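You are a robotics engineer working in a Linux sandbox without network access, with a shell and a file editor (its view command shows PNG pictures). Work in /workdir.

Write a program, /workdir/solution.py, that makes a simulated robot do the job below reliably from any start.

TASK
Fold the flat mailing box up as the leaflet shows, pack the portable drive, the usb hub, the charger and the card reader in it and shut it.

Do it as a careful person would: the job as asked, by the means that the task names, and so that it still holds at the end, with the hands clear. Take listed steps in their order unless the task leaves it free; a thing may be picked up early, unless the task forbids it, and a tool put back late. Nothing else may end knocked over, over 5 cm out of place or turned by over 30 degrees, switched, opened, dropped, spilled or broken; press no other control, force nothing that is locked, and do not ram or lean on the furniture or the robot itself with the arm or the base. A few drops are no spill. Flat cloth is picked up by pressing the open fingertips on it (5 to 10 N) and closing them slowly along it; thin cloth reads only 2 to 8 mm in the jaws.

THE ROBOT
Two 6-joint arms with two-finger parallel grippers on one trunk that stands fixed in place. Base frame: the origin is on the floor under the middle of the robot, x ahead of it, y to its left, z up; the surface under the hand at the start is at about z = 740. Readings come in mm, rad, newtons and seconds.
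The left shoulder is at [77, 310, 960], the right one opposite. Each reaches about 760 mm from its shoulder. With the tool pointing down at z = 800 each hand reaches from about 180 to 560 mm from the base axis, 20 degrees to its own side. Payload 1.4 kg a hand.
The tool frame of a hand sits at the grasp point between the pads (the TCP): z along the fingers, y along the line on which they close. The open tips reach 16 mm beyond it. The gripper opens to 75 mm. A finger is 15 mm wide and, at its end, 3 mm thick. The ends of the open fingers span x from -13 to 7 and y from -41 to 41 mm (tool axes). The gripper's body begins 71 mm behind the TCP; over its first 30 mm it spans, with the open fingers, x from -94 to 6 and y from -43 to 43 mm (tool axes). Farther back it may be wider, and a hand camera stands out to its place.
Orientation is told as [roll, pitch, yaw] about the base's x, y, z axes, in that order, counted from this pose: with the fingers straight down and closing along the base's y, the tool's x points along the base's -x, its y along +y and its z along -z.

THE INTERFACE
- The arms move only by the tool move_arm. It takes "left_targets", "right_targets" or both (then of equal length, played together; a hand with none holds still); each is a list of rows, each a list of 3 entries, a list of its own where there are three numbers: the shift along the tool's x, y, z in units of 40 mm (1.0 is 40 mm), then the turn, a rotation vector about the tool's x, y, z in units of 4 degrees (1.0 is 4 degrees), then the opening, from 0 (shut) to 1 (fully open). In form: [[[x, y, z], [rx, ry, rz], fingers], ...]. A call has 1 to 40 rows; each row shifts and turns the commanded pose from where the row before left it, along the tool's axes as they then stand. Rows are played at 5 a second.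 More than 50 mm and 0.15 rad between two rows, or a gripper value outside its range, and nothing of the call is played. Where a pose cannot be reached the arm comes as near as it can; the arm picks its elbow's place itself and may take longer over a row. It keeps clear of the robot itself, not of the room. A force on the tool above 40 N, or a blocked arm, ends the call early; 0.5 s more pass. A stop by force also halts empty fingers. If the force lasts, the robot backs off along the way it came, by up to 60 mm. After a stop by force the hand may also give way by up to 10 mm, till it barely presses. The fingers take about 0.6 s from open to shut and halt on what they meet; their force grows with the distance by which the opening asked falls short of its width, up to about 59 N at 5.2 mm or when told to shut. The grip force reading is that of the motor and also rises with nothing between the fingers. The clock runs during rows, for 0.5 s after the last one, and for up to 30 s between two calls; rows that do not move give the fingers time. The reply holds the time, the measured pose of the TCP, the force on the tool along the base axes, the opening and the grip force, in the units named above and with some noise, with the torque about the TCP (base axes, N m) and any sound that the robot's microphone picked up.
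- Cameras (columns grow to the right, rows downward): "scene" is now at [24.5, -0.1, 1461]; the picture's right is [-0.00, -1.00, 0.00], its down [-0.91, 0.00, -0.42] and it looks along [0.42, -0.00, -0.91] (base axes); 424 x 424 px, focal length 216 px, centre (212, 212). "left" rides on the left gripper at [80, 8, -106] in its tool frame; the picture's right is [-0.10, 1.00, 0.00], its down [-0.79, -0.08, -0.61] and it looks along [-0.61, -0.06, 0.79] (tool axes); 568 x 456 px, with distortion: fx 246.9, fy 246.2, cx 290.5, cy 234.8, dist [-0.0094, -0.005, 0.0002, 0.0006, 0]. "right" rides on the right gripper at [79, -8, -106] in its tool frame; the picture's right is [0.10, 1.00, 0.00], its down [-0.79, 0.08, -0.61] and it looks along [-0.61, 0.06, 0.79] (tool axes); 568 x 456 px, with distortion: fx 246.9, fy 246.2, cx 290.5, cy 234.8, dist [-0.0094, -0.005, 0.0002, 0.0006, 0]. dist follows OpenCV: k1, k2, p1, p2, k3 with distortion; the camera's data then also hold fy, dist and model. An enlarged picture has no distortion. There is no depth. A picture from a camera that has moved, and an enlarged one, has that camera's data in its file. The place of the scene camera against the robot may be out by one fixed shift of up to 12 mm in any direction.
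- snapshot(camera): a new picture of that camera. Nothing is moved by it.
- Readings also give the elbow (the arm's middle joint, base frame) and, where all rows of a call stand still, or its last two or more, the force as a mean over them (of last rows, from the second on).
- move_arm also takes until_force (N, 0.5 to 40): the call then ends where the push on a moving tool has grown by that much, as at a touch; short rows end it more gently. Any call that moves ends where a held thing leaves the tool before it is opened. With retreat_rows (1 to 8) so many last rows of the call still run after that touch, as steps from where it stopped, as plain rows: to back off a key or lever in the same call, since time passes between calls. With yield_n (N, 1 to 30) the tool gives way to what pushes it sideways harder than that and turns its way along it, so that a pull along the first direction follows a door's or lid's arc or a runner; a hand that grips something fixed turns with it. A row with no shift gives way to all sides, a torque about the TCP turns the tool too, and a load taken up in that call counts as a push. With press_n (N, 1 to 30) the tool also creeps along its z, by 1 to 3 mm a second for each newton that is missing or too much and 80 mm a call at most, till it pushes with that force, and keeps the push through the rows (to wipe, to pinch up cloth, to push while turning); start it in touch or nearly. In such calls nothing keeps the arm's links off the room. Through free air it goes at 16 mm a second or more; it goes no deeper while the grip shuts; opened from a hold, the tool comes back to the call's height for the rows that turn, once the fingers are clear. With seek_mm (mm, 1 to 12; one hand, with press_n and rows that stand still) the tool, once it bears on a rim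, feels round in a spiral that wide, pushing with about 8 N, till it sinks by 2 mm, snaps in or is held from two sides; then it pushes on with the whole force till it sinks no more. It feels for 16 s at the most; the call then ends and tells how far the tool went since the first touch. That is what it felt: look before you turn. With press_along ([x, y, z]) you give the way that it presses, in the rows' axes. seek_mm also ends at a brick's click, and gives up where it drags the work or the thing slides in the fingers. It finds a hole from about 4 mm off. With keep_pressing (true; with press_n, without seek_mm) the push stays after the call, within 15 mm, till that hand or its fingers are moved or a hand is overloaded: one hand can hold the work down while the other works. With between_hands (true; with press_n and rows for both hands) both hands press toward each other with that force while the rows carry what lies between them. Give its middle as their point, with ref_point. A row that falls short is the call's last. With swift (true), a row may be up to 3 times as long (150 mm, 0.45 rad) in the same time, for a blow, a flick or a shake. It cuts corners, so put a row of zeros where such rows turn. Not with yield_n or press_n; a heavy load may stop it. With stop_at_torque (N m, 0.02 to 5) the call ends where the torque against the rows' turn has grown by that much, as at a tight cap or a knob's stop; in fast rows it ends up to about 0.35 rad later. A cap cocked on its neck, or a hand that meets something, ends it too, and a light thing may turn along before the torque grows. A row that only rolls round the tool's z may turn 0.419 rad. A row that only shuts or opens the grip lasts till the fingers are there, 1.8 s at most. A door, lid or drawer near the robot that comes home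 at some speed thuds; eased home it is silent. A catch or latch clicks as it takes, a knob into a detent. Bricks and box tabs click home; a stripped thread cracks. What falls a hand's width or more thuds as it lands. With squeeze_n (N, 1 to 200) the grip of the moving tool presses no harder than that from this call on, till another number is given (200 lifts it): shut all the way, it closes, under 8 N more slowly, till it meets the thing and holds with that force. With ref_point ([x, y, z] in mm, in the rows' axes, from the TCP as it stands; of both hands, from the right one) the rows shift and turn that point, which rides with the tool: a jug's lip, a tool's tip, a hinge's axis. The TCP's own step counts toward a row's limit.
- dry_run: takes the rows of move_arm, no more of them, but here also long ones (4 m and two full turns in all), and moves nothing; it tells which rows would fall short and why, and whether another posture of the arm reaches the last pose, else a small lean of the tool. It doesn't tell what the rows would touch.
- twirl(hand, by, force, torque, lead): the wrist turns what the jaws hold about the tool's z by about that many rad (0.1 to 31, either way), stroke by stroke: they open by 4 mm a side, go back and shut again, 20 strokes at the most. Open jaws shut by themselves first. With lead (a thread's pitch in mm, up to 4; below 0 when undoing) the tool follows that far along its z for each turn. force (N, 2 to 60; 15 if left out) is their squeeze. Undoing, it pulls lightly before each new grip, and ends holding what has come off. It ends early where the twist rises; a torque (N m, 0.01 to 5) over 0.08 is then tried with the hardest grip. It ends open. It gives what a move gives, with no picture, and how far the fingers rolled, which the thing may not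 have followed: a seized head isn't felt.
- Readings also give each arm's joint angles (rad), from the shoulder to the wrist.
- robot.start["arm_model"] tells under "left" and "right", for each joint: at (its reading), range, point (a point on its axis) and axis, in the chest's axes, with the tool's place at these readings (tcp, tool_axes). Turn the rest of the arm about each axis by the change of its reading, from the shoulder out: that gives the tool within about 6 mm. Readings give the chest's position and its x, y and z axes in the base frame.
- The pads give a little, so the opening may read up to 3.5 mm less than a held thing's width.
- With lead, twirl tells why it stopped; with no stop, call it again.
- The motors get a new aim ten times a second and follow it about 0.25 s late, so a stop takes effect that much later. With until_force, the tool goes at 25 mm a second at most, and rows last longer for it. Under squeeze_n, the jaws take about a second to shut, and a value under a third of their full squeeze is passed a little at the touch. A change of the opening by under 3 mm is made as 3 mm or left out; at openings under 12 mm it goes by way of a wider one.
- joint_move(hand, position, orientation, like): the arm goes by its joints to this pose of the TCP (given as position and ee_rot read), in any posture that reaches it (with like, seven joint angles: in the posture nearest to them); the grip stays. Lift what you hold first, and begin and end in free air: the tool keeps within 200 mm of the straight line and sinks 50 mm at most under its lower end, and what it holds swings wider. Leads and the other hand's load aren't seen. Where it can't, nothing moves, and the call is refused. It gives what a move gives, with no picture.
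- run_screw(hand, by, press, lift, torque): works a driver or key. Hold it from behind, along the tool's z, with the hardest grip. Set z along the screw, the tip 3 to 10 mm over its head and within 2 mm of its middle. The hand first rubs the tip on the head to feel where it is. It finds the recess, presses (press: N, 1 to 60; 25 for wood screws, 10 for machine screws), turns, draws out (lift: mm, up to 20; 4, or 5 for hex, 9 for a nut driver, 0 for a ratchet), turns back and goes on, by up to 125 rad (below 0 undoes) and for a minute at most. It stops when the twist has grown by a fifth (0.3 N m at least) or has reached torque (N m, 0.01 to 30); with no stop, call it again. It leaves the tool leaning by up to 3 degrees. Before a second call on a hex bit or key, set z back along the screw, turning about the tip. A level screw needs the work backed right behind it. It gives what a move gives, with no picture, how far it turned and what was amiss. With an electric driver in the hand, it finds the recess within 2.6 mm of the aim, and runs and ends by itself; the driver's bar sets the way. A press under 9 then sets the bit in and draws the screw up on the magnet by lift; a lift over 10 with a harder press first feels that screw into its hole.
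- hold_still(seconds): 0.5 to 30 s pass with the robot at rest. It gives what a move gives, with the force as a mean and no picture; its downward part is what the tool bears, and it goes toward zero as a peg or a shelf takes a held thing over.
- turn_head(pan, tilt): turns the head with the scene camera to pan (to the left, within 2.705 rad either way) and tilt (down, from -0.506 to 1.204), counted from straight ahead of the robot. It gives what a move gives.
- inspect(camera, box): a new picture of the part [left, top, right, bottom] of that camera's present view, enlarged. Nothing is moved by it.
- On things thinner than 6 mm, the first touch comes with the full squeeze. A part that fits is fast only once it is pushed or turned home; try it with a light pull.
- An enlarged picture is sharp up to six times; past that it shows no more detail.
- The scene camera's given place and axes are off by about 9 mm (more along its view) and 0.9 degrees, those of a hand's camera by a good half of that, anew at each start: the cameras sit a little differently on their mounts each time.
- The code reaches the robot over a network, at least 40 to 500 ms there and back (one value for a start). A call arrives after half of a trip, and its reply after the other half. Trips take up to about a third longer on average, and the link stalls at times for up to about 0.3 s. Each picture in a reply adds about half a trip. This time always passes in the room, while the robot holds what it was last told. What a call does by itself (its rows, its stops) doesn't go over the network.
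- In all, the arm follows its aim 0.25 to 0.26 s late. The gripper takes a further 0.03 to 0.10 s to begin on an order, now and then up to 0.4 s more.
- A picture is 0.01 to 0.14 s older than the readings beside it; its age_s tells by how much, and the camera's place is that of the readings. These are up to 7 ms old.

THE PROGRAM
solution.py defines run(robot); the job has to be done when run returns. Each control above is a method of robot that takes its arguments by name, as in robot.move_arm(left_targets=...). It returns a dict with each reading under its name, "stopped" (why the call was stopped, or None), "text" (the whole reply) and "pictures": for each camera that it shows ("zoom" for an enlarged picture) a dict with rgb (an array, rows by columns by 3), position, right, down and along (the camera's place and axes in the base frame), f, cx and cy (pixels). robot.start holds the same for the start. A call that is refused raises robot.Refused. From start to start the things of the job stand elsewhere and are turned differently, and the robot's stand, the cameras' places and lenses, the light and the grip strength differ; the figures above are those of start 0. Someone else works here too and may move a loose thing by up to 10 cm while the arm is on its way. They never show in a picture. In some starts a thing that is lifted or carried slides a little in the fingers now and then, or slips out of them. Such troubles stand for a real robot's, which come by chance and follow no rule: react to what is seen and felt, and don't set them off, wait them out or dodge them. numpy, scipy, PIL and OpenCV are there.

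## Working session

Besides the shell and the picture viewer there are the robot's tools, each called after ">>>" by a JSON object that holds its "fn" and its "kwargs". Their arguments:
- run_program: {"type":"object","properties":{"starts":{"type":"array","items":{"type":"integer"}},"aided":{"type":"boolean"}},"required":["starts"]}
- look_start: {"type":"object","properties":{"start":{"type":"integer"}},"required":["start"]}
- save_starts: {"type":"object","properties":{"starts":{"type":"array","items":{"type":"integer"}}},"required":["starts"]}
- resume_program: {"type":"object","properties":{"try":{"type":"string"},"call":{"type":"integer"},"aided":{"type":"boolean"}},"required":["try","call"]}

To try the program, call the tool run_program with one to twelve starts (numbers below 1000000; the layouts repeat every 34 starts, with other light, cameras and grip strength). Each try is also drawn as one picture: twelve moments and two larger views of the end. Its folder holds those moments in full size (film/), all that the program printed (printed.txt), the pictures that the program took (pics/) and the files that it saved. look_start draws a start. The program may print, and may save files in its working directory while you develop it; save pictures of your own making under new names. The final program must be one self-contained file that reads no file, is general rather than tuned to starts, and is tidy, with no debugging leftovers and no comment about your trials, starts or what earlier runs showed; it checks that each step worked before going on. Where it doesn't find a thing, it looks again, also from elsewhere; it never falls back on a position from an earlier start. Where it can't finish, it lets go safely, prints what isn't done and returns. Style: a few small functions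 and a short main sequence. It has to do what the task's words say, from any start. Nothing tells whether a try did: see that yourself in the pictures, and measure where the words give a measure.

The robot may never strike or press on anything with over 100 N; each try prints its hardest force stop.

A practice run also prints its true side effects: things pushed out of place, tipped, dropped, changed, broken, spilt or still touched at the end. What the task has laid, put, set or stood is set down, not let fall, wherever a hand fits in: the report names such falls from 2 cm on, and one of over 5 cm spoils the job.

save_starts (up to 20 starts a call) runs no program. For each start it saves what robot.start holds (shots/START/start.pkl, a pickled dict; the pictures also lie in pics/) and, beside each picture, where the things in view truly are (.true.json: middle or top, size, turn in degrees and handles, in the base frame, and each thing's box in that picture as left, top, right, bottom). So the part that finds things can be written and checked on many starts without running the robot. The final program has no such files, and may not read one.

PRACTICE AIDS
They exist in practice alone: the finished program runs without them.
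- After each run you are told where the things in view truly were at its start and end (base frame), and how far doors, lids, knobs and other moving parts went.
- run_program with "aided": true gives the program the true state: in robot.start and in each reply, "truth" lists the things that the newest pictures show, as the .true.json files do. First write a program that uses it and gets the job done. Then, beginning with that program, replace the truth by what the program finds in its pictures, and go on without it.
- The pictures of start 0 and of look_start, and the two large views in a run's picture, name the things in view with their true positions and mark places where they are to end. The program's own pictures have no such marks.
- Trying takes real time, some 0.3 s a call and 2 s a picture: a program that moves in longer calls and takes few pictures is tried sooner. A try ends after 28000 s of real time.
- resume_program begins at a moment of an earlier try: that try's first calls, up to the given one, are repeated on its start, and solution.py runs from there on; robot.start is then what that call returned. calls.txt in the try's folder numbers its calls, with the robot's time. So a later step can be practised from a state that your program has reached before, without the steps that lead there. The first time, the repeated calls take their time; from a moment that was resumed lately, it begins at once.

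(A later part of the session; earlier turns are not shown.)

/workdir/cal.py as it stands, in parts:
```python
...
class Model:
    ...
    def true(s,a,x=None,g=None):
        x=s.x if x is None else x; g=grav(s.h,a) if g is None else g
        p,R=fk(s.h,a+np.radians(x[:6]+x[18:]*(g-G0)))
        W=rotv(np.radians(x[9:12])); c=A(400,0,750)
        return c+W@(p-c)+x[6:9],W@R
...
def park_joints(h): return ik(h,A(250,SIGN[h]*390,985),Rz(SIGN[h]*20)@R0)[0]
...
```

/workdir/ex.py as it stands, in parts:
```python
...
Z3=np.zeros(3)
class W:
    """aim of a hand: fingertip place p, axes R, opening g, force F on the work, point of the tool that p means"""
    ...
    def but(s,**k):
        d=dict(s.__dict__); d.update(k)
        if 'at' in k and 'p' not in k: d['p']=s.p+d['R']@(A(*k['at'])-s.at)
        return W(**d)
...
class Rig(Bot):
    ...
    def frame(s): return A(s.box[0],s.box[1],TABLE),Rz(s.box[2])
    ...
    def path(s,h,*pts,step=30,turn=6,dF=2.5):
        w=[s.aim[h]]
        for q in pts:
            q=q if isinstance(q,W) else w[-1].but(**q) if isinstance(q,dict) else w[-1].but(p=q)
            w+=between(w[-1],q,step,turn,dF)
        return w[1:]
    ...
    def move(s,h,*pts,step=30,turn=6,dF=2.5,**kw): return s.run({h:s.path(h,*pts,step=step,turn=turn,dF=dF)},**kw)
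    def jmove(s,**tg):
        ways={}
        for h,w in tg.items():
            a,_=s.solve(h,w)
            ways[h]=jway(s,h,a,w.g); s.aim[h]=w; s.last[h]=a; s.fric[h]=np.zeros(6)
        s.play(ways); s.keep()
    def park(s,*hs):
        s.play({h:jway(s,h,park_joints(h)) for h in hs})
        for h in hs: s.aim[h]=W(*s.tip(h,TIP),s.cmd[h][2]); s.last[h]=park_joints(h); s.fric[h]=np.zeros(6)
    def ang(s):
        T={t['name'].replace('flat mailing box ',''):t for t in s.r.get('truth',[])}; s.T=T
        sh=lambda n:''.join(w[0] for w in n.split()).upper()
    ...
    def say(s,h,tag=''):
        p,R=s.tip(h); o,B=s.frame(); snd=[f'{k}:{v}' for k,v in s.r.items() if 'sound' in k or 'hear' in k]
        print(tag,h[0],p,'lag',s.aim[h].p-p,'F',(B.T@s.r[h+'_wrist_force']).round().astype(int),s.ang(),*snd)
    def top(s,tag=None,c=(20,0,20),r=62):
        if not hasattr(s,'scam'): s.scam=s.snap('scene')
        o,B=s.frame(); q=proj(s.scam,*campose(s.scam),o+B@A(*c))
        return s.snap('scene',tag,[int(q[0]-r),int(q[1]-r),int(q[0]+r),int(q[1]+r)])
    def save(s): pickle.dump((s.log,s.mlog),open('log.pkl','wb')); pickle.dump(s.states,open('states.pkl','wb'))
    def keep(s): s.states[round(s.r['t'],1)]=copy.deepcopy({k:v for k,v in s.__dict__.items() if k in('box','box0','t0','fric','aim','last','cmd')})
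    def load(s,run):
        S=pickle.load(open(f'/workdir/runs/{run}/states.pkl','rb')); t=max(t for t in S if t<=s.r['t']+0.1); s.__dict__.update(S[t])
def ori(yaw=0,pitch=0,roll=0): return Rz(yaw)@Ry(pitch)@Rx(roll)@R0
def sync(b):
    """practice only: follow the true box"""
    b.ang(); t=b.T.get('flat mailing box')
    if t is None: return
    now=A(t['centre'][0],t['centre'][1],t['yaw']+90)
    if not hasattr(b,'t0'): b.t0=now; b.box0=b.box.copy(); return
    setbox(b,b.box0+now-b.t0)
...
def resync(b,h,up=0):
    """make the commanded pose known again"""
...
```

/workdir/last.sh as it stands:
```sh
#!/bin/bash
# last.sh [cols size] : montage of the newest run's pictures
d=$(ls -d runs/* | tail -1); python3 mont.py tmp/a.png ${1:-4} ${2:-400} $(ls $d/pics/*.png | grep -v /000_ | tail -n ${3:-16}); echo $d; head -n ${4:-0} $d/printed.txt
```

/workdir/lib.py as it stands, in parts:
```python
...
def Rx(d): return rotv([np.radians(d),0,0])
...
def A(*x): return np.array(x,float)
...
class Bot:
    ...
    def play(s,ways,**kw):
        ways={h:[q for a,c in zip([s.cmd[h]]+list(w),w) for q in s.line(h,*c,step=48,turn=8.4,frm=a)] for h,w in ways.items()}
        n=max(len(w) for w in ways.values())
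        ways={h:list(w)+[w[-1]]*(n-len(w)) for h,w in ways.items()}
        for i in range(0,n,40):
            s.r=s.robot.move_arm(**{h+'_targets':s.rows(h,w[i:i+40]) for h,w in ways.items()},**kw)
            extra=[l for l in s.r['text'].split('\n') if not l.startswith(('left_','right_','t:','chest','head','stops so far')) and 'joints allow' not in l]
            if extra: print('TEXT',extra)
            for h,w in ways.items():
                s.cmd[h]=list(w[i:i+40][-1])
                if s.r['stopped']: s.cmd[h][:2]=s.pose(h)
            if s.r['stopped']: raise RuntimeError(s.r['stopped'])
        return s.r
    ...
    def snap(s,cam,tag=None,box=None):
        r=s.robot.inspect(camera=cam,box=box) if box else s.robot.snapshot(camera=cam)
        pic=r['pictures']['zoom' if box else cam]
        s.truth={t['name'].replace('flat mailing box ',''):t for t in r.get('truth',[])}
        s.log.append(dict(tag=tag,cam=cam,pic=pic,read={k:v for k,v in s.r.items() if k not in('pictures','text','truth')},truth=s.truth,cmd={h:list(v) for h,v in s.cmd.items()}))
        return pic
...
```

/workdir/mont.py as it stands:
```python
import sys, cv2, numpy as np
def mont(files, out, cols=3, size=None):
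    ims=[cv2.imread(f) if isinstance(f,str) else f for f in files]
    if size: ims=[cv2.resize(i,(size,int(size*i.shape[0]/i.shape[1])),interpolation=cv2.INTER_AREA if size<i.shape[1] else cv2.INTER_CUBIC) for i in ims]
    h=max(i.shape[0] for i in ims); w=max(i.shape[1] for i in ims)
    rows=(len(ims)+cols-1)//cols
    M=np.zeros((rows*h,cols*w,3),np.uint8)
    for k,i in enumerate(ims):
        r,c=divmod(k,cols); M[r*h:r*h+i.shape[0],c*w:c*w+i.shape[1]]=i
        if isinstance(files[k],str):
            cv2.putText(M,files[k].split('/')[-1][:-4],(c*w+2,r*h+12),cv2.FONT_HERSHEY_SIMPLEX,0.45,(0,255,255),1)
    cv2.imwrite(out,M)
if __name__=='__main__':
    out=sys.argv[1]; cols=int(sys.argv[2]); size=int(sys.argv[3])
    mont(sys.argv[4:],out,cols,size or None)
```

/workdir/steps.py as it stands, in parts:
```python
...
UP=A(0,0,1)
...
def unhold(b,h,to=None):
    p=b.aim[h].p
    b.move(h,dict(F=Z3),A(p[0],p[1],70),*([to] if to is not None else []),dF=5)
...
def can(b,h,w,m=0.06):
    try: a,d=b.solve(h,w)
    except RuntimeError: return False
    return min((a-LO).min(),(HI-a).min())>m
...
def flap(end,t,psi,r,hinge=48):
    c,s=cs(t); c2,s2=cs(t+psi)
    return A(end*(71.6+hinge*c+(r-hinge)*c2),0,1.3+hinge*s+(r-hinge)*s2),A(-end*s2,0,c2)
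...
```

>>> {"fn": "resume_program", "kwargs": {"try": "runs/038_start0", "call": 194, "aided": true}}

```text
start 0: the program ran to its end; ended at 448 s after 25 calls; force stops 0; side effects: none; picture: runs/042_start0/film.png
truly, at the start (base frame, mm): flat mailing box middle [350.0, -32.0, 741.0], turned -90.0 degrees; portable drive middle [295.0, 263.0, 748.0], turned -107.0 degrees; flat mailing box inside top [352.0, -32.0, 743.0], turned -90.0 degrees; usb hub middle [529.0, 177.0, 749.0], turned -27.0 degrees; charger middle [278.0, -281.0, 750.0], turned 28.0 degrees; card reader middle [498.0, -258.0, 748.0], turned -143.0 degrees; key brush middle [245.0, 445.0, 781.0], turned -90.0 degrees; lens pen middle [245.0, 505.0, 773.0], turned -90.0 degrees; flat mailing box right side middle [350.0, -156.0, 741.0], turned to 0.0 degrees (shut 90.0, open 0.0); flat mailing box right front ear middle [253.0, -156.0, 741.0], turned to -0.0 degrees (shut 90.0, open 0.0); air bulb middle [245.0, 385.0, 784.0], turned -90.0 degrees; flat mailing box front wall middle [256.0, -32.0, 741.0], turned to -0.0 degrees (shut 90.0, open 0.0); flat mailing box wall top middle [230.0, -32.0, 741.0], turned to -0.0 degrees (shut 90.0, open 0.0); flat mailing box inner wall middle [205.0, -32.0, 741.0], turned to 0.0 degrees (shut 90.0, open 0.0); flat mailing box right back ear middle [444.0, -156.0, 741.0], turned to 0.0 degrees (shut 90.0, open 0.0); flat mailing box back wall middle [445.0, -32.0, 741.0], turned to -0.0 degrees (shut 90.0, open 0.0)
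truly, at the end (base frame, mm): flat mailing box middle [353.0, -29.0, 741.0], turned -93.0 degrees; portable drive middle [295.0, 263.0, 748.0], turned -107.0 degrees; flat mailing box inside top [354.0, -29.0, 743.0], turned -93.0 degrees; usb hub middle [529.0, 177.0, 749.0], turned -27.0 degrees; charger middle [278.0, -281.0, 750.0], turned 28.0 degrees; card reader middle [498.0, -258.0, 748.0], turned -143.0 degrees; key brush middle [245.0, 445.0, 781.0], turned -90.0 degrees; air bulb middle [245.0, 385.0, 784.0], turned -90.0 degrees; lens pen middle [245.0, 505.0, 773.0], turned -90.0 degrees; purple cloth middle [446.0, 296.0, 760.0], its own corners [[392.0, 222.0, 742.0], [460.0, 269.0, 741.0], [571.0, 291.0, 741.0], [341.0, 377.0, 741.0]], 31% lying open; kit tray middle [426.0, 540.0, 753.0], turned -90.0 degrees; flat mailing box right side middle [347.0, -131.0, 764.0], turned to 89.4 degrees (shut 90.0, open 0.0); flat mailing box right front ear middle [280.0, -98.0, 764.0], turned to 89.6 degrees (shut 90.0, open 0.0); flat mailing box right back ear middle [416.0, -109.0, 764.0], turned to 92.0 degrees (shut 90.0, open 0.0); flat mailing box right lid wing middle [513.0, -152.0, 805.0], turned to 1.4 degrees (shut 90.0, open 0.0); flat mailing box left side middle [358.0, 72.0, 764.0], turned to 91.7 degrees (shut 90.0, open 0.0)
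truly, parts that move: flat mailing box right side turns from 90 (shut) to 0 (open) degrees: 0 at the start, 0 to 89.4 on the way, 89.4 at the end; flat mailing box right front ear turns from 90 (shut) to 0 (open) degrees: -0 at the start, -0 to 89.6 on the way, 89.6 at the end; flat mailing box front wall turns from 90 (shut) to 0 (open) degrees: -0 at the start, -0 to 89.4 on the way, 89.4 at the end; flat mailing box wall top turns from 90 (shut) to 0 (open) degrees: -0 at the start, -0 to 91.9 on the way, 91.9 at the end; flat mailing box inner wall turns from 90 (shut) to 0 (open) degrees: 0 at the start, 0 to 87.2 on the way, 87.2 at the end; flat mailing box right back ear turns from 90 (shut) to 0 (open) degrees: 0 at the start, 0 to 92 on the way, 92 at the end; flat mailing box back wall turns from 90 (shut) to 0 (open) degrees: -0 at the start, -0.8 to 61.6 on the way, 33.6 at the end; flat mailing box left side turns from 90 (shut) to 0 (open) degrees: 89.4 at the start, 89.4 to 91.7 on the way, 91.7 at the end
resync left [ 0.3 -0.1  0.1] [-0.1 -0.  -0. ]
resync right [ 0.4  0.4 -0.1] [ 0.1 -0.   0.1]
grip 2.1 l [-31.8 102.3  21.1] lag [ 1.8 -0.7  2.2] F [1 0 2] FW=89 IW=87 LBE=92 LS=90 RBE=92 RFE=90 RS=89 WT=92 | 352,-28,742 y-3 t0
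beside r [ 176.4 -151.4    6.9] lag [0.2 1.4 1.1] F [-1  0  1] BW=-1 FW=89 IW=87 LBE=92 LS=89 RBE=92 RFE=90 WT=92 | 352,-28,777 y-3 t1
under r [ 174.4 -113.3    4.2] lag [2.2 1.3 3.8] F [ 3 -1  0] FW=89 IW=87 LBE=92 LS=89 RBE=92 WT=92 | 353,-26,776 y-3 t1
down r [ 171.5 -113.6   12.9] lag [3.6 3.6 5.8] F [ 1 -1 -2] BW=11 FW=89 IW=87 LBE=92 LS=92 L=5 RBE=92 RLW=6 WT=92 | 355,-27,746 y-2 t2
25 r [ 165.7 -113.5   29.3] lag [6.9 3.5 7.4] F [ 4 -2 -4] BW=18 FW=89 IW=87 LBE=92 LS=92 L=7 RBE=92 RLW=8 RS=89 WT=92 | 355,-27,746 y-2 t3
45 r [ 143.3 -114.7   59.8] lag [10.3  4.7  9.9] F [ 4 -2 -3] BW=39 FW=89 IW=87 LBE=92 LS=92 L=7 RBE=92 RLW=7 RS=89 WT=92 | 354,-28,747 y-3 t3
65 r [ 111.8 -116.4   81.7] lag [10.1  6.4 13. ] F [ 3 -2 -3] BW=62 FW=89 IW=87 LBE=92 LS=92 L=7 RBE=92 RLW=7 RS=89 WT=92 | 353,-29,748 y-3 t3
80 r [  86.6 -117.9   92.9] lag [ 6.8  7.9 11.9] F [ 3 -2 -2] FW=89 IW=87 LBE=92 LS=92 L=7 RBE=92 RLW=6 RS=89 WT=92 | 351,-30,748 y-4 t3
90 r [  73.6 -117.8   97.5] lag [-0.3  7.8  9.3] F [ 3 -2 -3] FW=89 IW=87 LBE=92 LS=92 L=4 RBE=92 RLW=9 RS=89 WT=92 | 349,-31,748 y-5 t4
back r [ 168.9 -113.6   46.5] lag [-0.4  3.6 -0.4] F [-3  0 -1] BW=38 FW=89 IW=87 LBE=92 LS=92 L=1 RBE=92 RLW=2 WT=92 | 352,-29,745 y-3 t2
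rel r [ 166.7 -157.3   47.1] lag [ 1.8  2.3 -0.9] F [-2  2  1] BW=35 FW=89 IW=87 LBE=92 LS=92 RBE=92 RFE=90 RLW=2 WT=92 | 352,-29,745 y-3 t2
free l [-29.5 101.5  74.8] lag [-0.5  0.1 -1.5] F [ 1  0 -1] BW=34 FW=89 IW=87 LBE=92 LS=92 RBE=92 RLW=1 RS=89 WT=92 | 353,-29,741 y-3 t0
 r [ -78.1 -363.5  230.4] lag [0. 0. 0.] F [ 1 -1  1] LS=92 RBE=92 RFE=90 RLW=1 RS=89 | 353,-29,741 y-3 t0
```

```bash
cd /workdir; ./last.sh 2 600 4
```

```text
runs/042_start0
```

View /workdir/tmp/a.png

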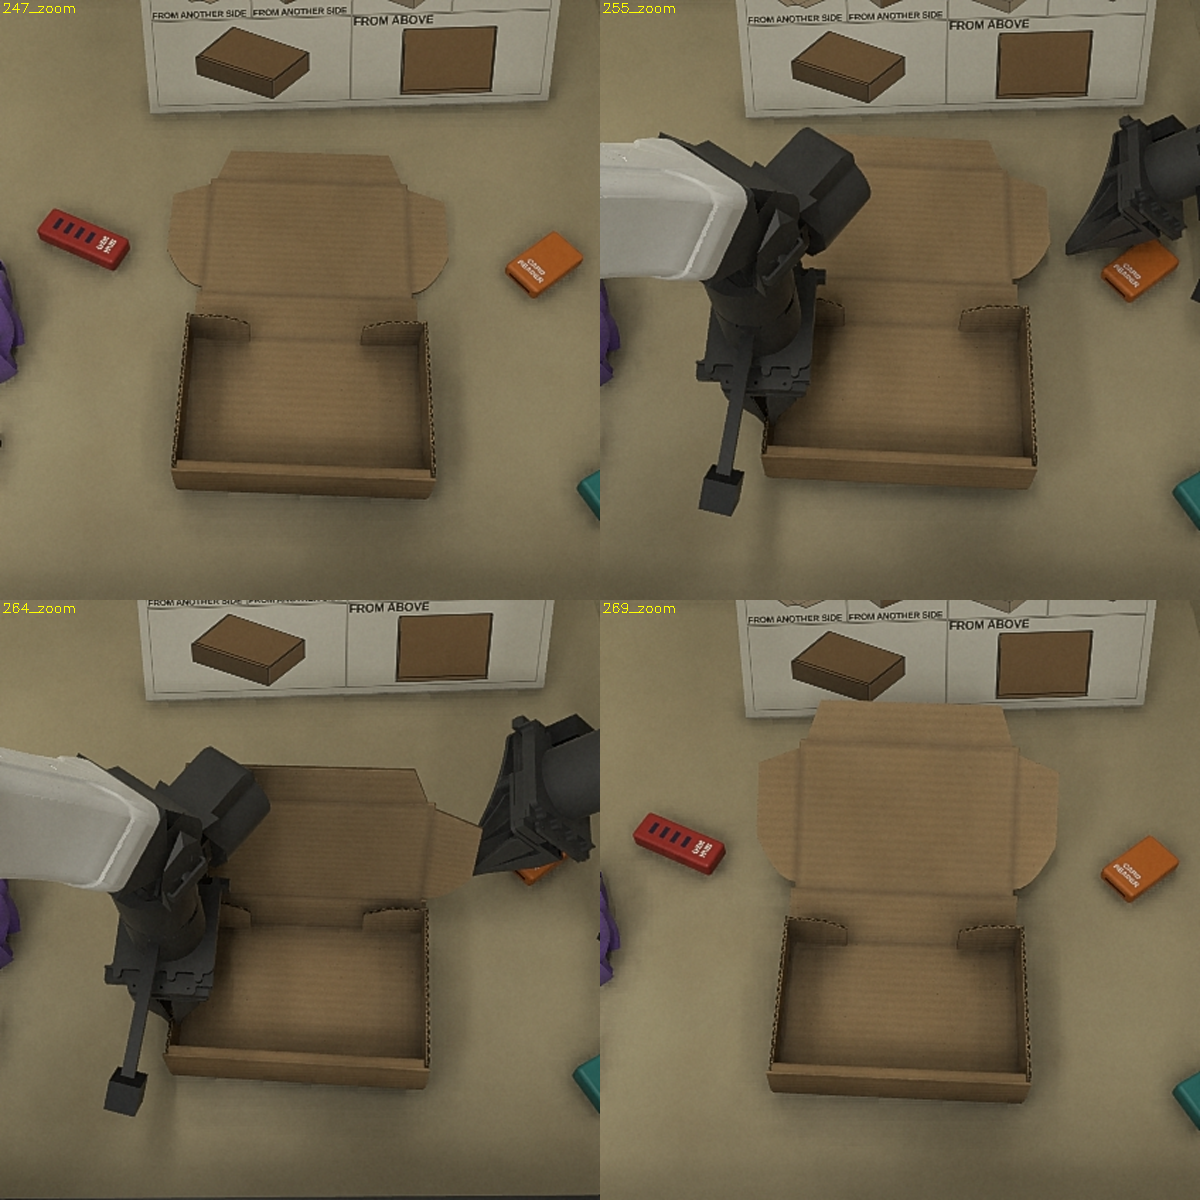

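```bash
cd /workdir; python3 - <<'E'
import json,glob,numpy as np
for s in range(20):
    T={}
    for f in glob.glob(f'shots/{s}/pics/*.true.json'):
        for t in json.load(open(f))['things']: T[t['name']]=t
    b=T['flat mailing box']; o=f"{s:2d} box {b['centre'][0]:.0f},{b['centre'][1]:.0f} y{b['yaw']+90:.0f} |"
    for n,sg in(('portable drive',1),('usb hub',1),('charger',-1),('card reader',-1)):
        t=T.get(n)
        if not t: o+=f' {n[:5]} ? |'; continue
        x,y=t['centre'][:2]; d=np.hypot(x-60,y-300*sg); az=np.degrees(np.arctan2(y-300*sg,x-60))
        rel=(t['yaw']+90-az+90)%180-90
        o+=f" {n.split()[-1][:4]} {x:.0f},{y:.0f} d{d:.0f} rel{rel:.0f} |"
    print(o, [ (n,[round(c) for c in t['centre'][:2]]) for n,t in T.items() if 'mailing' not in n and n not in('portable drive','usb hub','charger','card reader') and 'centre' in t][:3])
E
```

```text
 0 box 350,-32 y0 | driv 295,263 d238 rel-8 | hub 529,177 d485 rel78 | char 278,-281 d219 rel-67 | read 498,-258 d440 rel-58 | [('key brush', [245, 445]), ('lens pen', [245, 505]), ('air bulb', [245, 385])]
 1 box 379,31 y-3 | driv 301,248 d247 rel-87 | hub 391,274 d332 rel-77 | char 383,-193 d340 rel-21 | read 550,-190 d502 rel-69 | []
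 2 box 443,-112 y8 | driv 369,210 d322 rel-31 | hub 612,113 d583 rel-79 | char 606,-281 d546 rel-80 | read 329,-325 d270 rel75 | []
 3 box 348,3 y24 | driv 285,271 d227 rel-79 | hub 583,273 d524 rel-34 | char 342,-235 d289 rel28 | read 574,-212 d521 rel-3 | []
 4 box 389,-38 y-12 | driv 432,165 d396 rel-25 | hub 597,131 d563 rel68 | char 307,-280 d248 rel16 | read 395,-334 d337 rel-48 | [('key brush', [295, 445]), ('air bulb', [295, 385]), ('lens pen', [295, 505])]
 5 box 388,-51 y-8 | driv 416,201 d370 rel-70 | hub 665,155 d622 rel40 | char 440,-249 d383 rel10 | read 304,-256 d248 rel90 | []
 6 box 384,-73 y14 | driv 390,150 d362 rel1 | hub 615,173 d569 rel8 | char 485,-332 d426 rel13 | read 593,-279 d533 rel55 | [('supply tester', [220, -760])]
 7 box 451,-150 y5 | driv 338,90 d348 rel-17 | hub 635,104 d607 rel85 | char 346,-340 d289 rel87 | read 501,-372 d447 rel-24 | []
 8 box 381,-24 y7 | driv 389,167 d355 rel22 | hub 576,190 d528 rel23 | char 422,-274 d363 rel42 | read 549,-229 d494 rel79 | []
 9 box 419,22 y-30 | driv 367,247 d312 rel2 | hub 573,193 d524 rel25 | char 293,-268 d235 rel62 | read 467,-271 d408 rel69 | [('key brush', [295, 495]), ('air bulb', [295, 435]), ('lens pen', [295, 555])]
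10 box 342,-123 y27 | driv 321,105 d326 rel-31 | hub 197,65 d272 rel-31 | char 240,-370 d193 rel-5 | read 490,-347 d433 rel69 | []
11 box 454,2 y-26 | driv 349,231 d297 rel-64 | hub 572,215 d519 rel-8 | char 327,-245 d273 rel-15 | read 476,-279 d417 rel-1 | [('purple cloth', [496, 346]), ('air bulb', [295, 435])]
12 box 356,-35 y25 | driv 334,253 d278 rel85 | hub 273,155 d258 rel43 | char 300,-246 d246 rel-32 | read 609,-214 d556 rel87 | []
13 box 476,-56 y-23 | driv 370,134 d352 rel52 | hub 629,132 d593 rel-26 | char 471,-308 d411 rel49 | read 605,-327 d546 rel23 | [('key brush', [345, 445]), ('air bulb', [345, 385]), ('lens pen', [345, 505])]
14 box 426,-61 y-14 | driv 348,201 d305 rel-18 | hub 674,106 d644 rel-67 | char 433,-282 d373 rel81 | read 714,-245 d656 rel19 | []
15 box 317,21 y-13 | driv 298,230 d248 rel1 | hub 450,219 d398 rel21 | char 370,-261 d312 rel-38 | read 460,-225 d407 rel84 | [('purple cloth', [396, 346])]
16 box 451,-26 y26 | driv 436,188 d392 rel-75 | hub 301,152 d283 rel56 | char 313,-242 d260 rel-42 | read 446,-269 d387 rel-38 | []
17 box 449,10 y4 | driv 434,242 d378 rel11 | hub 649,206 d596 rel15 | char 385,-172 d349 rel72 | read 557,-185 d510 rel-36 | [('purple cloth', [496, 396])]
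18 box 451,35 y20 | driv 352,307 d292 rel13 | hub 566,262 d507 rel25 | char 339,-225 d289 rel-83 | read 517,-178 d473 rel60 | [('key brush', [345, 545]), ('air bulb', [345, 485]), ('lens pen', [345, 605])]
19 box 327,-24 y0 | driv 318,226 d268 rel21 | hub 558,197 d509 rel31 | char 281,-231 d232 rel49 | read 452,-226 d399 rel56 | []
```

```bash
cd /workdir; cat >> steps.py <<'E'
ITEMS={'portable drive':('left',54,(8,60),0),'usb hub':('left',32,(8,6),0),'charger':('right',40,(38,-52),90),'card reader':('right',40,(-18,-52),90)}
def pack(b,name,c,yaw):
    h,wd,(u,v),ty=ITEMS[name]; o,B=b.frame(); p=B.T@(A(*c,TABLE)-o); yaw=yaw+90-b.box[2]
    w=next(w for y in sorted([(yaw+k*180) for k in(-2,-1,0,1,2)],key=lambda y:abs(y-ty)) for w in [W(p+4*UP,ori(y),min(1,(wd+22)/75),at=(-3,0,16))] if can(b,h,w))
    b.jmove(**{h:w.but(p=w.p+70*UP)}); b.move(h,w); b.say(h,'at'); b.move(h,dict(g=0)); b.say(h,f"grip {b.r[h+'_opening']}")
    b.move(h,b.aim[h].p+66*UP); b.say(h,f"up {b.r[h+'_opening']}")
    b.move(h,dict(p=A(u,v,70),R=ori(ty)),step=40,turn=8); b.move(h,A(u,v,16)); b.move(h,dict(p=A(u,v,6),F=-3*UP),step=5); b.say(h,'set')
    b.move(h,dict(g=(wd+6)/75,F=Z3)); b.move(h,A(u,v,80)); b.say(h,'rel')
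def flatten(b,h='right'):
    o=OTHER[h]; sg=SIGN[h]
    w=W((-68,-sg*60,70),Rx(20*sg)@ori(0,3),0); b.jmove(**{o:w}); b.move(o,w.p-18*UP,dict(p=w.p-23*UP,F=-8*UP),step=10,dF=4); b.say(o,'hold')
    def st(t,f,up=0):
        p,T=flap(1,t,0,115); return W(p+A(0,sg*70,0)+(1.3+up)*T,Rx(-15*sg)@ori(0,-25),0,-f*T)
    b.jmove(**{h:st(50,0,20)}); b.move(h,st(40,0),st(30,1),st(20,2.5),st(10,2.5),step=10); b.say(h,'10')
    b.move(h,st(0,4),st(0,12),step=10,dF=4); b.say(h,'0')
    b.move(h,st(0,3),st(10,0),st(25,0),st(40,0),step=10,dF=4); b.say(h,'up')
    for k in range(2): b.r=b.robot.hold_still(seconds=2); b.say(h,'wait')
    unhold(b,o); b.say(o,'free')
E
cat > solution.py <<'E'
import sys; sys.path.insert(0,'/workdir')
from steps import *
def run(robot):
    b=Rig(robot,'/workdir/cal0.pkl')
    try: go(b)
    finally: b.save()
def go(b):
    if 'truth' in b.r: b.load('042_start0')
    b.top(c=(100,0,20),r=70); sync(b)
    pack(b,'portable drive',(295,263),-107); pack(b,'usb hub',(529,177),-27); b.park('left')
    pack(b,'charger',(278,-281),28); pack(b,'card reader',(498,-258),-143); b.park('right'); b.top(c=(100,0,20),r=70)
    flatten(b); b.park('left','right'); b.top(c=(100,0,20),r=70); b.say('right')
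E
python3 fake.py; tail -4 runs/042_start0/calls.txt
```

```text
ok 95.19999999999999
216 441.4 s move_arm
217 444.1 s move_arm
218 447.8 s move_arm
219 448.0 s inspect
```

>>> {"fn": "resume_program", "kwargs": {"try": "runs/042_start0", "call": 219, "aided": true}}

```text
start 0: the program ran to its end; ended at 535 s after 52 calls; force stops 0; side effects: none; picture: runs/043_start0/film.png
truly, at the start (base frame, mm): flat mailing box middle [350.0, -32.0, 741.0], turned -90.0 degrees; portable drive middle [295.0, 263.0, 748.0], turned -107.0 degrees; flat mailing box inside top [352.0, -32.0, 743.0], turned -90.0 degrees; usb hub middle [529.0, 177.0, 749.0], turned -27.0 degrees; charger middle [278.0, -281.0, 750.0], turned 28.0 degrees; card reader middle [498.0, -258.0, 748.0], turned -143.0 degrees; key brush middle [245.0, 445.0, 781.0], turned -90.0 degrees; lens pen middle [245.0, 505.0, 773.0], turned -90.0 degrees; flat mailing box right side middle [350.0, -156.0, 741.0], turned to 0.0 degrees (shut 90.0, open 0.0); flat mailing box right front ear middle [253.0, -156.0, 741.0], turned to -0.0 degrees (shut 90.0, open 0.0); air bulb middle [245.0, 385.0, 784.0], turned -90.0 degrees; flat mailing box front wall middle [256.0, -32.0, 741.0], turned to -0.0 degrees (shut 90.0, open 0.0); flat mailing box wall top middle [230.0, -32.0, 741.0], turned to -0.0 degrees (shut 90.0, open 0.0); flat mailing box inner wall middle [205.0, -32.0, 741.0], turned to 0.0 degrees (shut 90.0, open 0.0); flat mailing box right back ear middle [444.0, -156.0, 741.0], turned to 0.0 degrees (shut 90.0, open 0.0); flat mailing box back wall middle [445.0, -32.0, 741.0], turned to -0.0 degrees (shut 90.0, open 0.0)
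truly, at the end (base frame, mm): flat mailing box middle [353.0, -29.0, 741.0], turned -93.0 degrees; portable drive middle [295.0, 263.0, 748.0], turned -107.0 degrees; flat mailing box inside top [354.0, -29.0, 743.0], turned -93.0 degrees; usb hub middle [529.0, 177.0, 749.0], turned -27.0 degrees; charger middle [278.0, -281.0, 750.0], turned 28.0 degrees; card reader middle [498.0, -258.0, 748.0], turned -143.0 degrees; air bulb middle [245.0, 385.0, 784.0], turned -90.0 degrees; key brush middle [245.0, 445.0, 781.0], turned -90.0 degrees; purple cloth middle [446.0, 296.0, 760.0], its own corners [[392.0, 222.0, 742.0], [460.0, 269.0, 741.0], [571.0, 291.0, 741.0], [341.0, 377.0, 741.0]], 31% lying open; lens pen middle [245.0, 505.0, 773.0], turned -90.0 degrees; flat mailing box left side middle [358.0, 72.0, 764.0], turned to 91.7 degrees (shut 90.0, open 0.0); flat mailing box wall top middle [284.0, -25.0, 786.0], turned to 91.9 degrees (shut 90.0, open 0.0); flat mailing box left back ear middle [424.0, 43.0, 763.0], turned to 92.2 degrees (shut 90.0, open 0.0); flat mailing box front wall middle [281.0, -25.0, 764.0], turned to 89.4 degrees (shut 90.0, open 0.0); flat mailing box inner wall middle [288.0, -26.0, 764.0], turned to 87.2 degrees (shut 90.0, open 0.0); flat mailing box right lid wing middle [513.0, -152.0, 805.0], turned to 1.4 degrees (shut 90.0, open 0.0)
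truly, parts that move: flat mailing box right side turns from 90 (shut) to 0 (open) degrees: 0 at the start, 0 to 89.4 on the way, 89.4 at the end; flat mailing box right front ear turns from 90 (shut) to 0 (open) degrees: -0 at the start, -0 to 89.6 on the way, 89.6 at the end; flat mailing box front wall turns from 90 (shut) to 0 (open) degrees: -0 at the start, -0 to 89.4 on the way, 89.4 at the end; flat mailing box wall top turns from 90 (shut) to 0 (open) degrees: -0 at the start, -0 to 91.9 on the way, 91.9 at the end; flat mailing box inner wall turns from 90 (shut) to 0 (open) degrees: 0 at the start, 0 to 87.2 on the way, 87.2 at the end; flat mailing box right back ear turns from 90 (shut) to 0 (open) degrees: 0 at the start, 0 to 92 on the way, 92 at the end; flat mailing box back wall turns from 90 (shut) to 0 (open) degrees: -0 at the start, -0.8 to 84.1 on the way, 33.6 at the end; flat mailing box left side turns from 90 (shut) to 0 (open) degrees: 89.4 at the start, 89.4 to 91.7 on the way, 91.7 at the end
der); short by 31.0 mm and 0.07 rad)']
set r [  -5.3 -493.7  183.9] lag [  43.3  441.7 -177.9] F [ 2 -1 -1] LS=92 RLW=1 RS=89 WT=92 | 353,-29,741 y-3 t0
TEXT ['right hand out of reach, approached as far as the arm can: row 3 (row 3: joint 4 at its end (1 is at the shoulder); short by 14.0 mm and 0.0 rad)']
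rel r [   4.3 -488.1  261.9] lag [  33.7  436.1 -181.9] F [-3  1  0] LBE=92 LS=92 WT=92 | 353,-29,741 y-3 t0
at r [-190.3 -567.8  214.1] lag [ 325.5  345.4 -210.1] F [0 0 1] LBE=92 LS=92 WT=92 | 353,-29,741 y-3 t0
grip 0.0 r [-190.4 -567.3  212.4] lag [ 325.6  344.9 -208.4] F [1 0 0] LBE=92 LS=92 WT=92 | 353,-29,741 y-3 t0
up 0.0 r [-183.2 -558.4  283.9] lag [ 318.3  336.  -213.9] F [ 0  0 -1] LBE=92 LS=92 WT=92 | 353,-29,741 y-3 t0
set r [   1.  -443.5  165.1] lag [ -19.   391.5 -159.1] F [1 1 0] LS=92 RBE=92 RLW=1 RS=89 | 353,-29,741 y-3 t0
rel r [  11.1 -434.6  247.5] lag [ -29.1  382.6 -167.5] F [-1  0 -1] LS=92 RBE=92 RLW=1 RS=89 | 353,-29,741 y-3 t0
TEXT ['right hand out of reach, approached as far as the arm can: row 3 (row 3: joint 4 at its end (1 is at the shoulder); short by 27.0 mm and 0.122 rad)']
TEXT ["left hand out of reach, approached as far as the arm can: row 1 (row 1: the arm would meet the robot's body; short by 7.0 mm and 0.0 rad)"]
hold l [-277.    -9.   126.9] lag [209.   69.  -79.9] F [0 0 0] BW=34 FW=89 IW=87 LBE=92 LS=92 RBE=92 RFE=90 RS=89 WT=92 | 353,-29,741 y-3 t0
10 r [ 228.1 -232.4    2. ] lag [-43.5 162.4  20.5] F [-5  0  7] BW=34 FW=89 IW=87 RBE=92 RFE=90 RLW=1 RS=89 WT=92 | 353,-29,741 y-3 t0
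0 r [ 226.6 -234.7   -0.5] lag [-40.  164.7   3.1] F [-3  4 23] BW=34 FW=89 IW=87 RBE=92 RFE=90 RLW=1 RS=89 WT=92 | 353,-29,741 y-3 t0
up r [ 212.3 -215.6   41.8] lag [-53.5 145.6  34.4] F [2 0 0] BW=34 FW=89 IW=87 RBE=92 RFE=90 RLW=1 RS=89 WT=92 | 353,-29,741 y-3 t0
wait r [ 212.  -215.6   41.8] lag [-53.2 145.6  34.4] F [2 0 0] BW=34 FW=89 IW=87 RBE=92 RFE=90 RLW=1 RS=89 WT=92 | 353,-29,741 y-3 t0
wait r [ 211.9 -215.6   41.9] lag [-53.  145.6  34.3] F [2 0 0] BW=34 FW=89 IW=87 RBE=92 RFE=90 RLW=1 RS=89 WT=92 | 353,-29,741 y-3 t0
free l [-276.5  -15.6  174.8] lag [ 208.5   75.6 -104.8] F [-1 -1 -2] BW=34 FW=89 IW=87 RBE=92 RFE=90 RLW=1 RS=89 WT=92 | 353,-29,741 y-3 t0
TEXT ['left hand out of reach, approached as far as the arm can: row 12 (row 12: joint 4 at its end (1 is at the shoulder); short by 23.0 mm and 0.035 rad)']
 r [  14.7 -433.3  251.9] lag [0. 0. 0.] F [2 0 2] FW=89 IW=87 LBE=92 LS=92 RLW=1 WT=92 | 353,-29,741 y-3 t0
```

```bash
cd /workdir; python3 - <<'E'
s=open('ex.py').read()
s=s.replace("s.last[h]=park_joints(h); s.fric[h]=np.zeros(6)\n","s.last[h]=park_joints(h); s.fric[h]=np.zeros(6)\n        s.keep()\n")
open('ex.py','w').write(s)
s=open('lib.py').read()
s=s.replace("if extra: print('TEXT',extra)","if extra: print('TEXT',extra)\n            if 'out of reach' in s.r['text']: raise RuntimeError('short')")
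open('lib.py','w').write(s)
s=open('solution.py').read()
s=s.replace("if 'truth' in b.r: b.load('042_start0')","b.t0=A(350,-32,0); b.box0=b.box.copy(); resync(b,'left'); resync(b,'right')")
open('solution.py','w').write(s)
E
```

```text
(no output)
```

>>> {"fn": "resume_program", "kwargs": {"try": "runs/042_start0", "call": 219, "aided": true}}

```text
start 0: the program crashed; ended at 458 s after 8 calls; force stops 0; side effects: portable drive was let fall 3 cm into its place; picture: runs/044_start0/film.png
truly, at the start (base frame, mm): flat mailing box middle [350.0, -32.0, 741.0], turned -90.0 degrees; portable drive middle [295.0, 263.0, 748.0], turned -107.0 degrees; flat mailing box inside top [352.0, -32.0, 743.0], turned -90.0 degrees; usb hub middle [529.0, 177.0, 749.0], turned -27.0 degrees; charger middle [278.0, -281.0, 750.0], turned 28.0 degrees; card reader middle [498.0, -258.0, 748.0], turned -143.0 degrees; key brush middle [245.0, 445.0, 781.0], turned -90.0 degrees; lens pen middle [245.0, 505.0, 773.0], turned -90.0 degrees; flat mailing box right side middle [350.0, -156.0, 741.0], turned to 0.0 degrees (shut 90.0, open 0.0); flat mailing box right front ear middle [253.0, -156.0, 741.0], turned to -0.0 degrees (shut 90.0, open 0.0); air bulb middle [245.0, 385.0, 784.0], turned -90.0 degrees; flat mailing box front wall middle [256.0, -32.0, 741.0], turned to -0.0 degrees (shut 90.0, open 0.0); flat mailing box wall top middle [230.0, -32.0, 741.0], turned to -0.0 degrees (shut 90.0, open 0.0); flat mailing box inner wall middle [205.0, -32.0, 741.0], turned to 0.0 degrees (shut 90.0, open 0.0); flat mailing box right back ear middle [444.0, -156.0, 741.0], turned to 0.0 degrees (shut 90.0, open 0.0); flat mailing box back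 wall middle [445.0, -32.0, 741.0], turned to -0.0 degrees (shut 90.0, open 0.0)
truly, at the end (base frame, mm): flat mailing box middle [353.0, -29.0, 741.0], turned -93.0 degrees; portable drive middle [286.0, 265.0, 748.0], turned -104.0 degrees; flat mailing box inside top [354.0, -29.0, 743.0], turned -93.0 degrees; usb hub middle [529.0, 177.0, 749.0], turned -27.0 degrees; charger middle [278.0, -281.0, 750.0], turned 28.0 degrees; card reader middle [498.0, -258.0, 748.0], turned -143.0 degrees; air bulb middle [245.0, 385.0, 784.0], turned -90.0 degrees; purple cloth middle [446.0, 296.0, 760.0], its own corners [[392.0, 222.0, 742.0], [460.0, 269.0, 741.0], [571.0, 291.0, 741.0], [341.0, 377.0, 741.0]], 31% lying open; key brush middle [245.0, 445.0, 781.0], turned -90.0 degrees; flat mailing box left side middle [358.0, 72.0, 764.0], turned to 91.7 degrees (shut 90.0, open 0.0); lens pen middle [245.0, 505.0, 773.0], turned -90.0 degrees; flat mailing box left back ear middle [424.0, 43.0, 763.0], turned to 92.2 degrees (shut 90.0, open 0.0); flat mailing box wall top middle [284.0, -25.0, 786.0], turned to 91.9 degrees (shut 90.0, open 0.0); flat mailing box front wall middle [281.0, -25.0, 764.0], turned to 89.4 degrees (shut 90.0, open 0.0); flat mailing box inner wall middle [288.0, -26.0, 764.0], turned to 87.2 degrees (shut 90.0, open 0.0); flat mailing box left lid wing middle [525.0, 76.0, 805.0], turned to 0.2 degrees (shut 90.0, open 0.0)
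truly, parts that move: flat mailing box right side turns from 90 (shut) to 0 (open) degrees: 0 at the start, 0 to 89.4 on the way, 89.4 at the end; flat mailing box right front ear turns from 90 (shut) to 0 (open) degrees: -0 at the start, -0 to 89.6 on the way, 89.6 at the end; flat mailing box front wall turns from 90 (shut) to 0 (open) degrees: -0 at the start, -0 to 89.4 on the way, 89.4 at the end; flat mailing box wall top turns from 90 (shut) to 0 (open) degrees: -0 at the start, -0 to 91.9 on the way, 91.9 at the end; flat mailing box inner wall turns from 90 (shut) to 0 (open) degrees: 0 at the start, 0 to 87.2 on the way, 87.2 at the end; flat mailing box right back ear turns from 90 (shut) to 0 (open) degrees: 0 at the start, 0 to 92 on the way, 92 at the end; flat mailing box back wall turns from 90 (shut) to 0 (open) degrees: -0 at the start, -0 to -0 on the way, -0 at the end; flat mailing box right lid wing turns from 90 (shut) to 0 (open) degrees: 1.4 at the start, 1.4 to 1.4 on the way, 1.4 at the end
resync left [0.  0.3 0. ] [-0.2 -0.1  0.2]
resync right [ 0.3  0.2 -0.1] [ 0.  -0.   0.1]
at l [-96.6 288.7   3.7] lag [ 3.2 -0.8  0.3] F [0 0 1] FW=89 IW=87 LBE=92 LS=92 WT=92 | 353,-29,741 y-3 t0
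grip 53.4 l [-96.9 288.9   3.6] lag [ 3.5 -1.   0.4] F [0 0 1] FW=89 IW=87 LBE=92 LS=92 WT=92 | 353,-29,741 y-3 t0
TEXT ['stopped in row 3 (left hand): the held thing left the tool; the commanded pose is now the measured one']
Traceback (most recent call last):
  File "solution.py", line 5, in run
    try: go(b)
         ~~^^^
  File "solution.py", line 10, in go
    pack(b,'portable drive',(295,263),-107); pack(b,'usb hub',(529,177),-27); b.park('left')
    ~~~~^^^^^^^^^^^^^^^^^^^^^^^^^^^^^^^^^^^
  File "/workdir/steps.py", line 160, in pack
    b.move(h,b.aim[h].p+66*UP); b.say(h,f"up {b.r[h+'_opening']}")
    ~~~~~~^^^^^^^^^^^^^^^^^^^^
  File "/workdir/ex.py", line 54, in move
    def move(s,h,*pts,step=30,turn=6,dF=2.5,**kw): return s.run({h:s.path(h,*pts,step=step,turn=turn,dF=dF)},**kw)
                                                          ~~~~~^^^^^^^^^^^^^^^^^^^^^^^^^^^^^^^^^^^^^^^^^^^^^^^^^^^
  File "/workdir/ex.py", line 49, in run
    r=s.play(out,**kw)
  File "/workdir/lib.py", line 35, in play
    if s.r['stopped']: raise RuntimeError(s.r['stopped'])
                       ^^^^^^^^^^^^^^^^^^^^^^^^^^^^^^^^^^
RuntimeError: stopped in row 3 (left hand): the held thing left the tool; the commanded pose is now the measured one
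```

View /workdir/runs/044_start0/film.png

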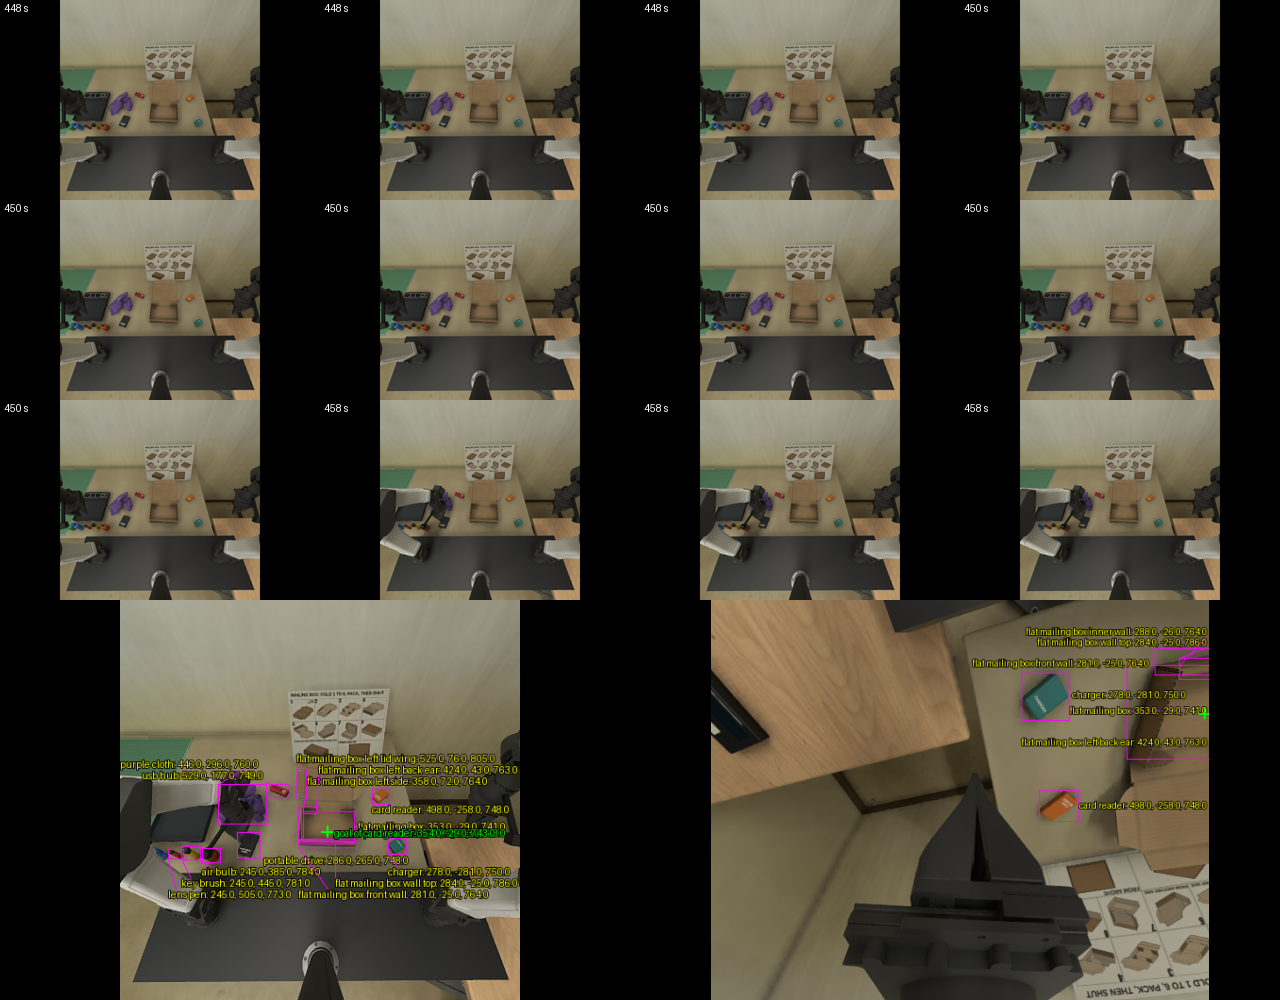

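```bash
cd /workdir; python3 - <<'E'
s=open('steps.py').read()
s=s.replace('''def pack(b,name,c,yaw):
    h,wd,(u,v),ty=ITEMS[name]; o,B=b.frame();''','''def pack(b,name):
    for k in range(3):
        b.snap('scene'); t=b.truth[name]
        try: return pack1(b,name,t['centre'][:2],t['yaw'])
        except RuntimeError as e:
            print(e); h=ITEMS[name][0]; resync(b,h); b.park(h)
def pack1(b,name,c,yaw):
    h,wd,(u,v),ty=ITEMS[name]; o,B=b.frame();''')
s=s.replace("b.move(h,b.aim[h].p+66*UP); b.say(h,f\"up","b.move(h,b.aim[h].p+66*UP,step=15); b.say(h,f\"up")
open('steps.py','w').write(s)
s=open('solution.py').read()
s=s.replace("pack(b,'portable drive',(295,263),-107); pack(b,'usb hub',(529,177),-27); b.park('left')","pack(b,'portable drive'); b.park('left'); pack(b,'usb hub'); b.park('left')")
s=s.replace("pack(b,'charger',(278,-281),28); pack(b,'card reader',(498,-258),-143); b.park('right')","pack(b,'charger'); b.park('right'); pack(b,'card reader'); b.park('right')")
open('solution.py','w').write(s)
E
```

```text
(no output)
```

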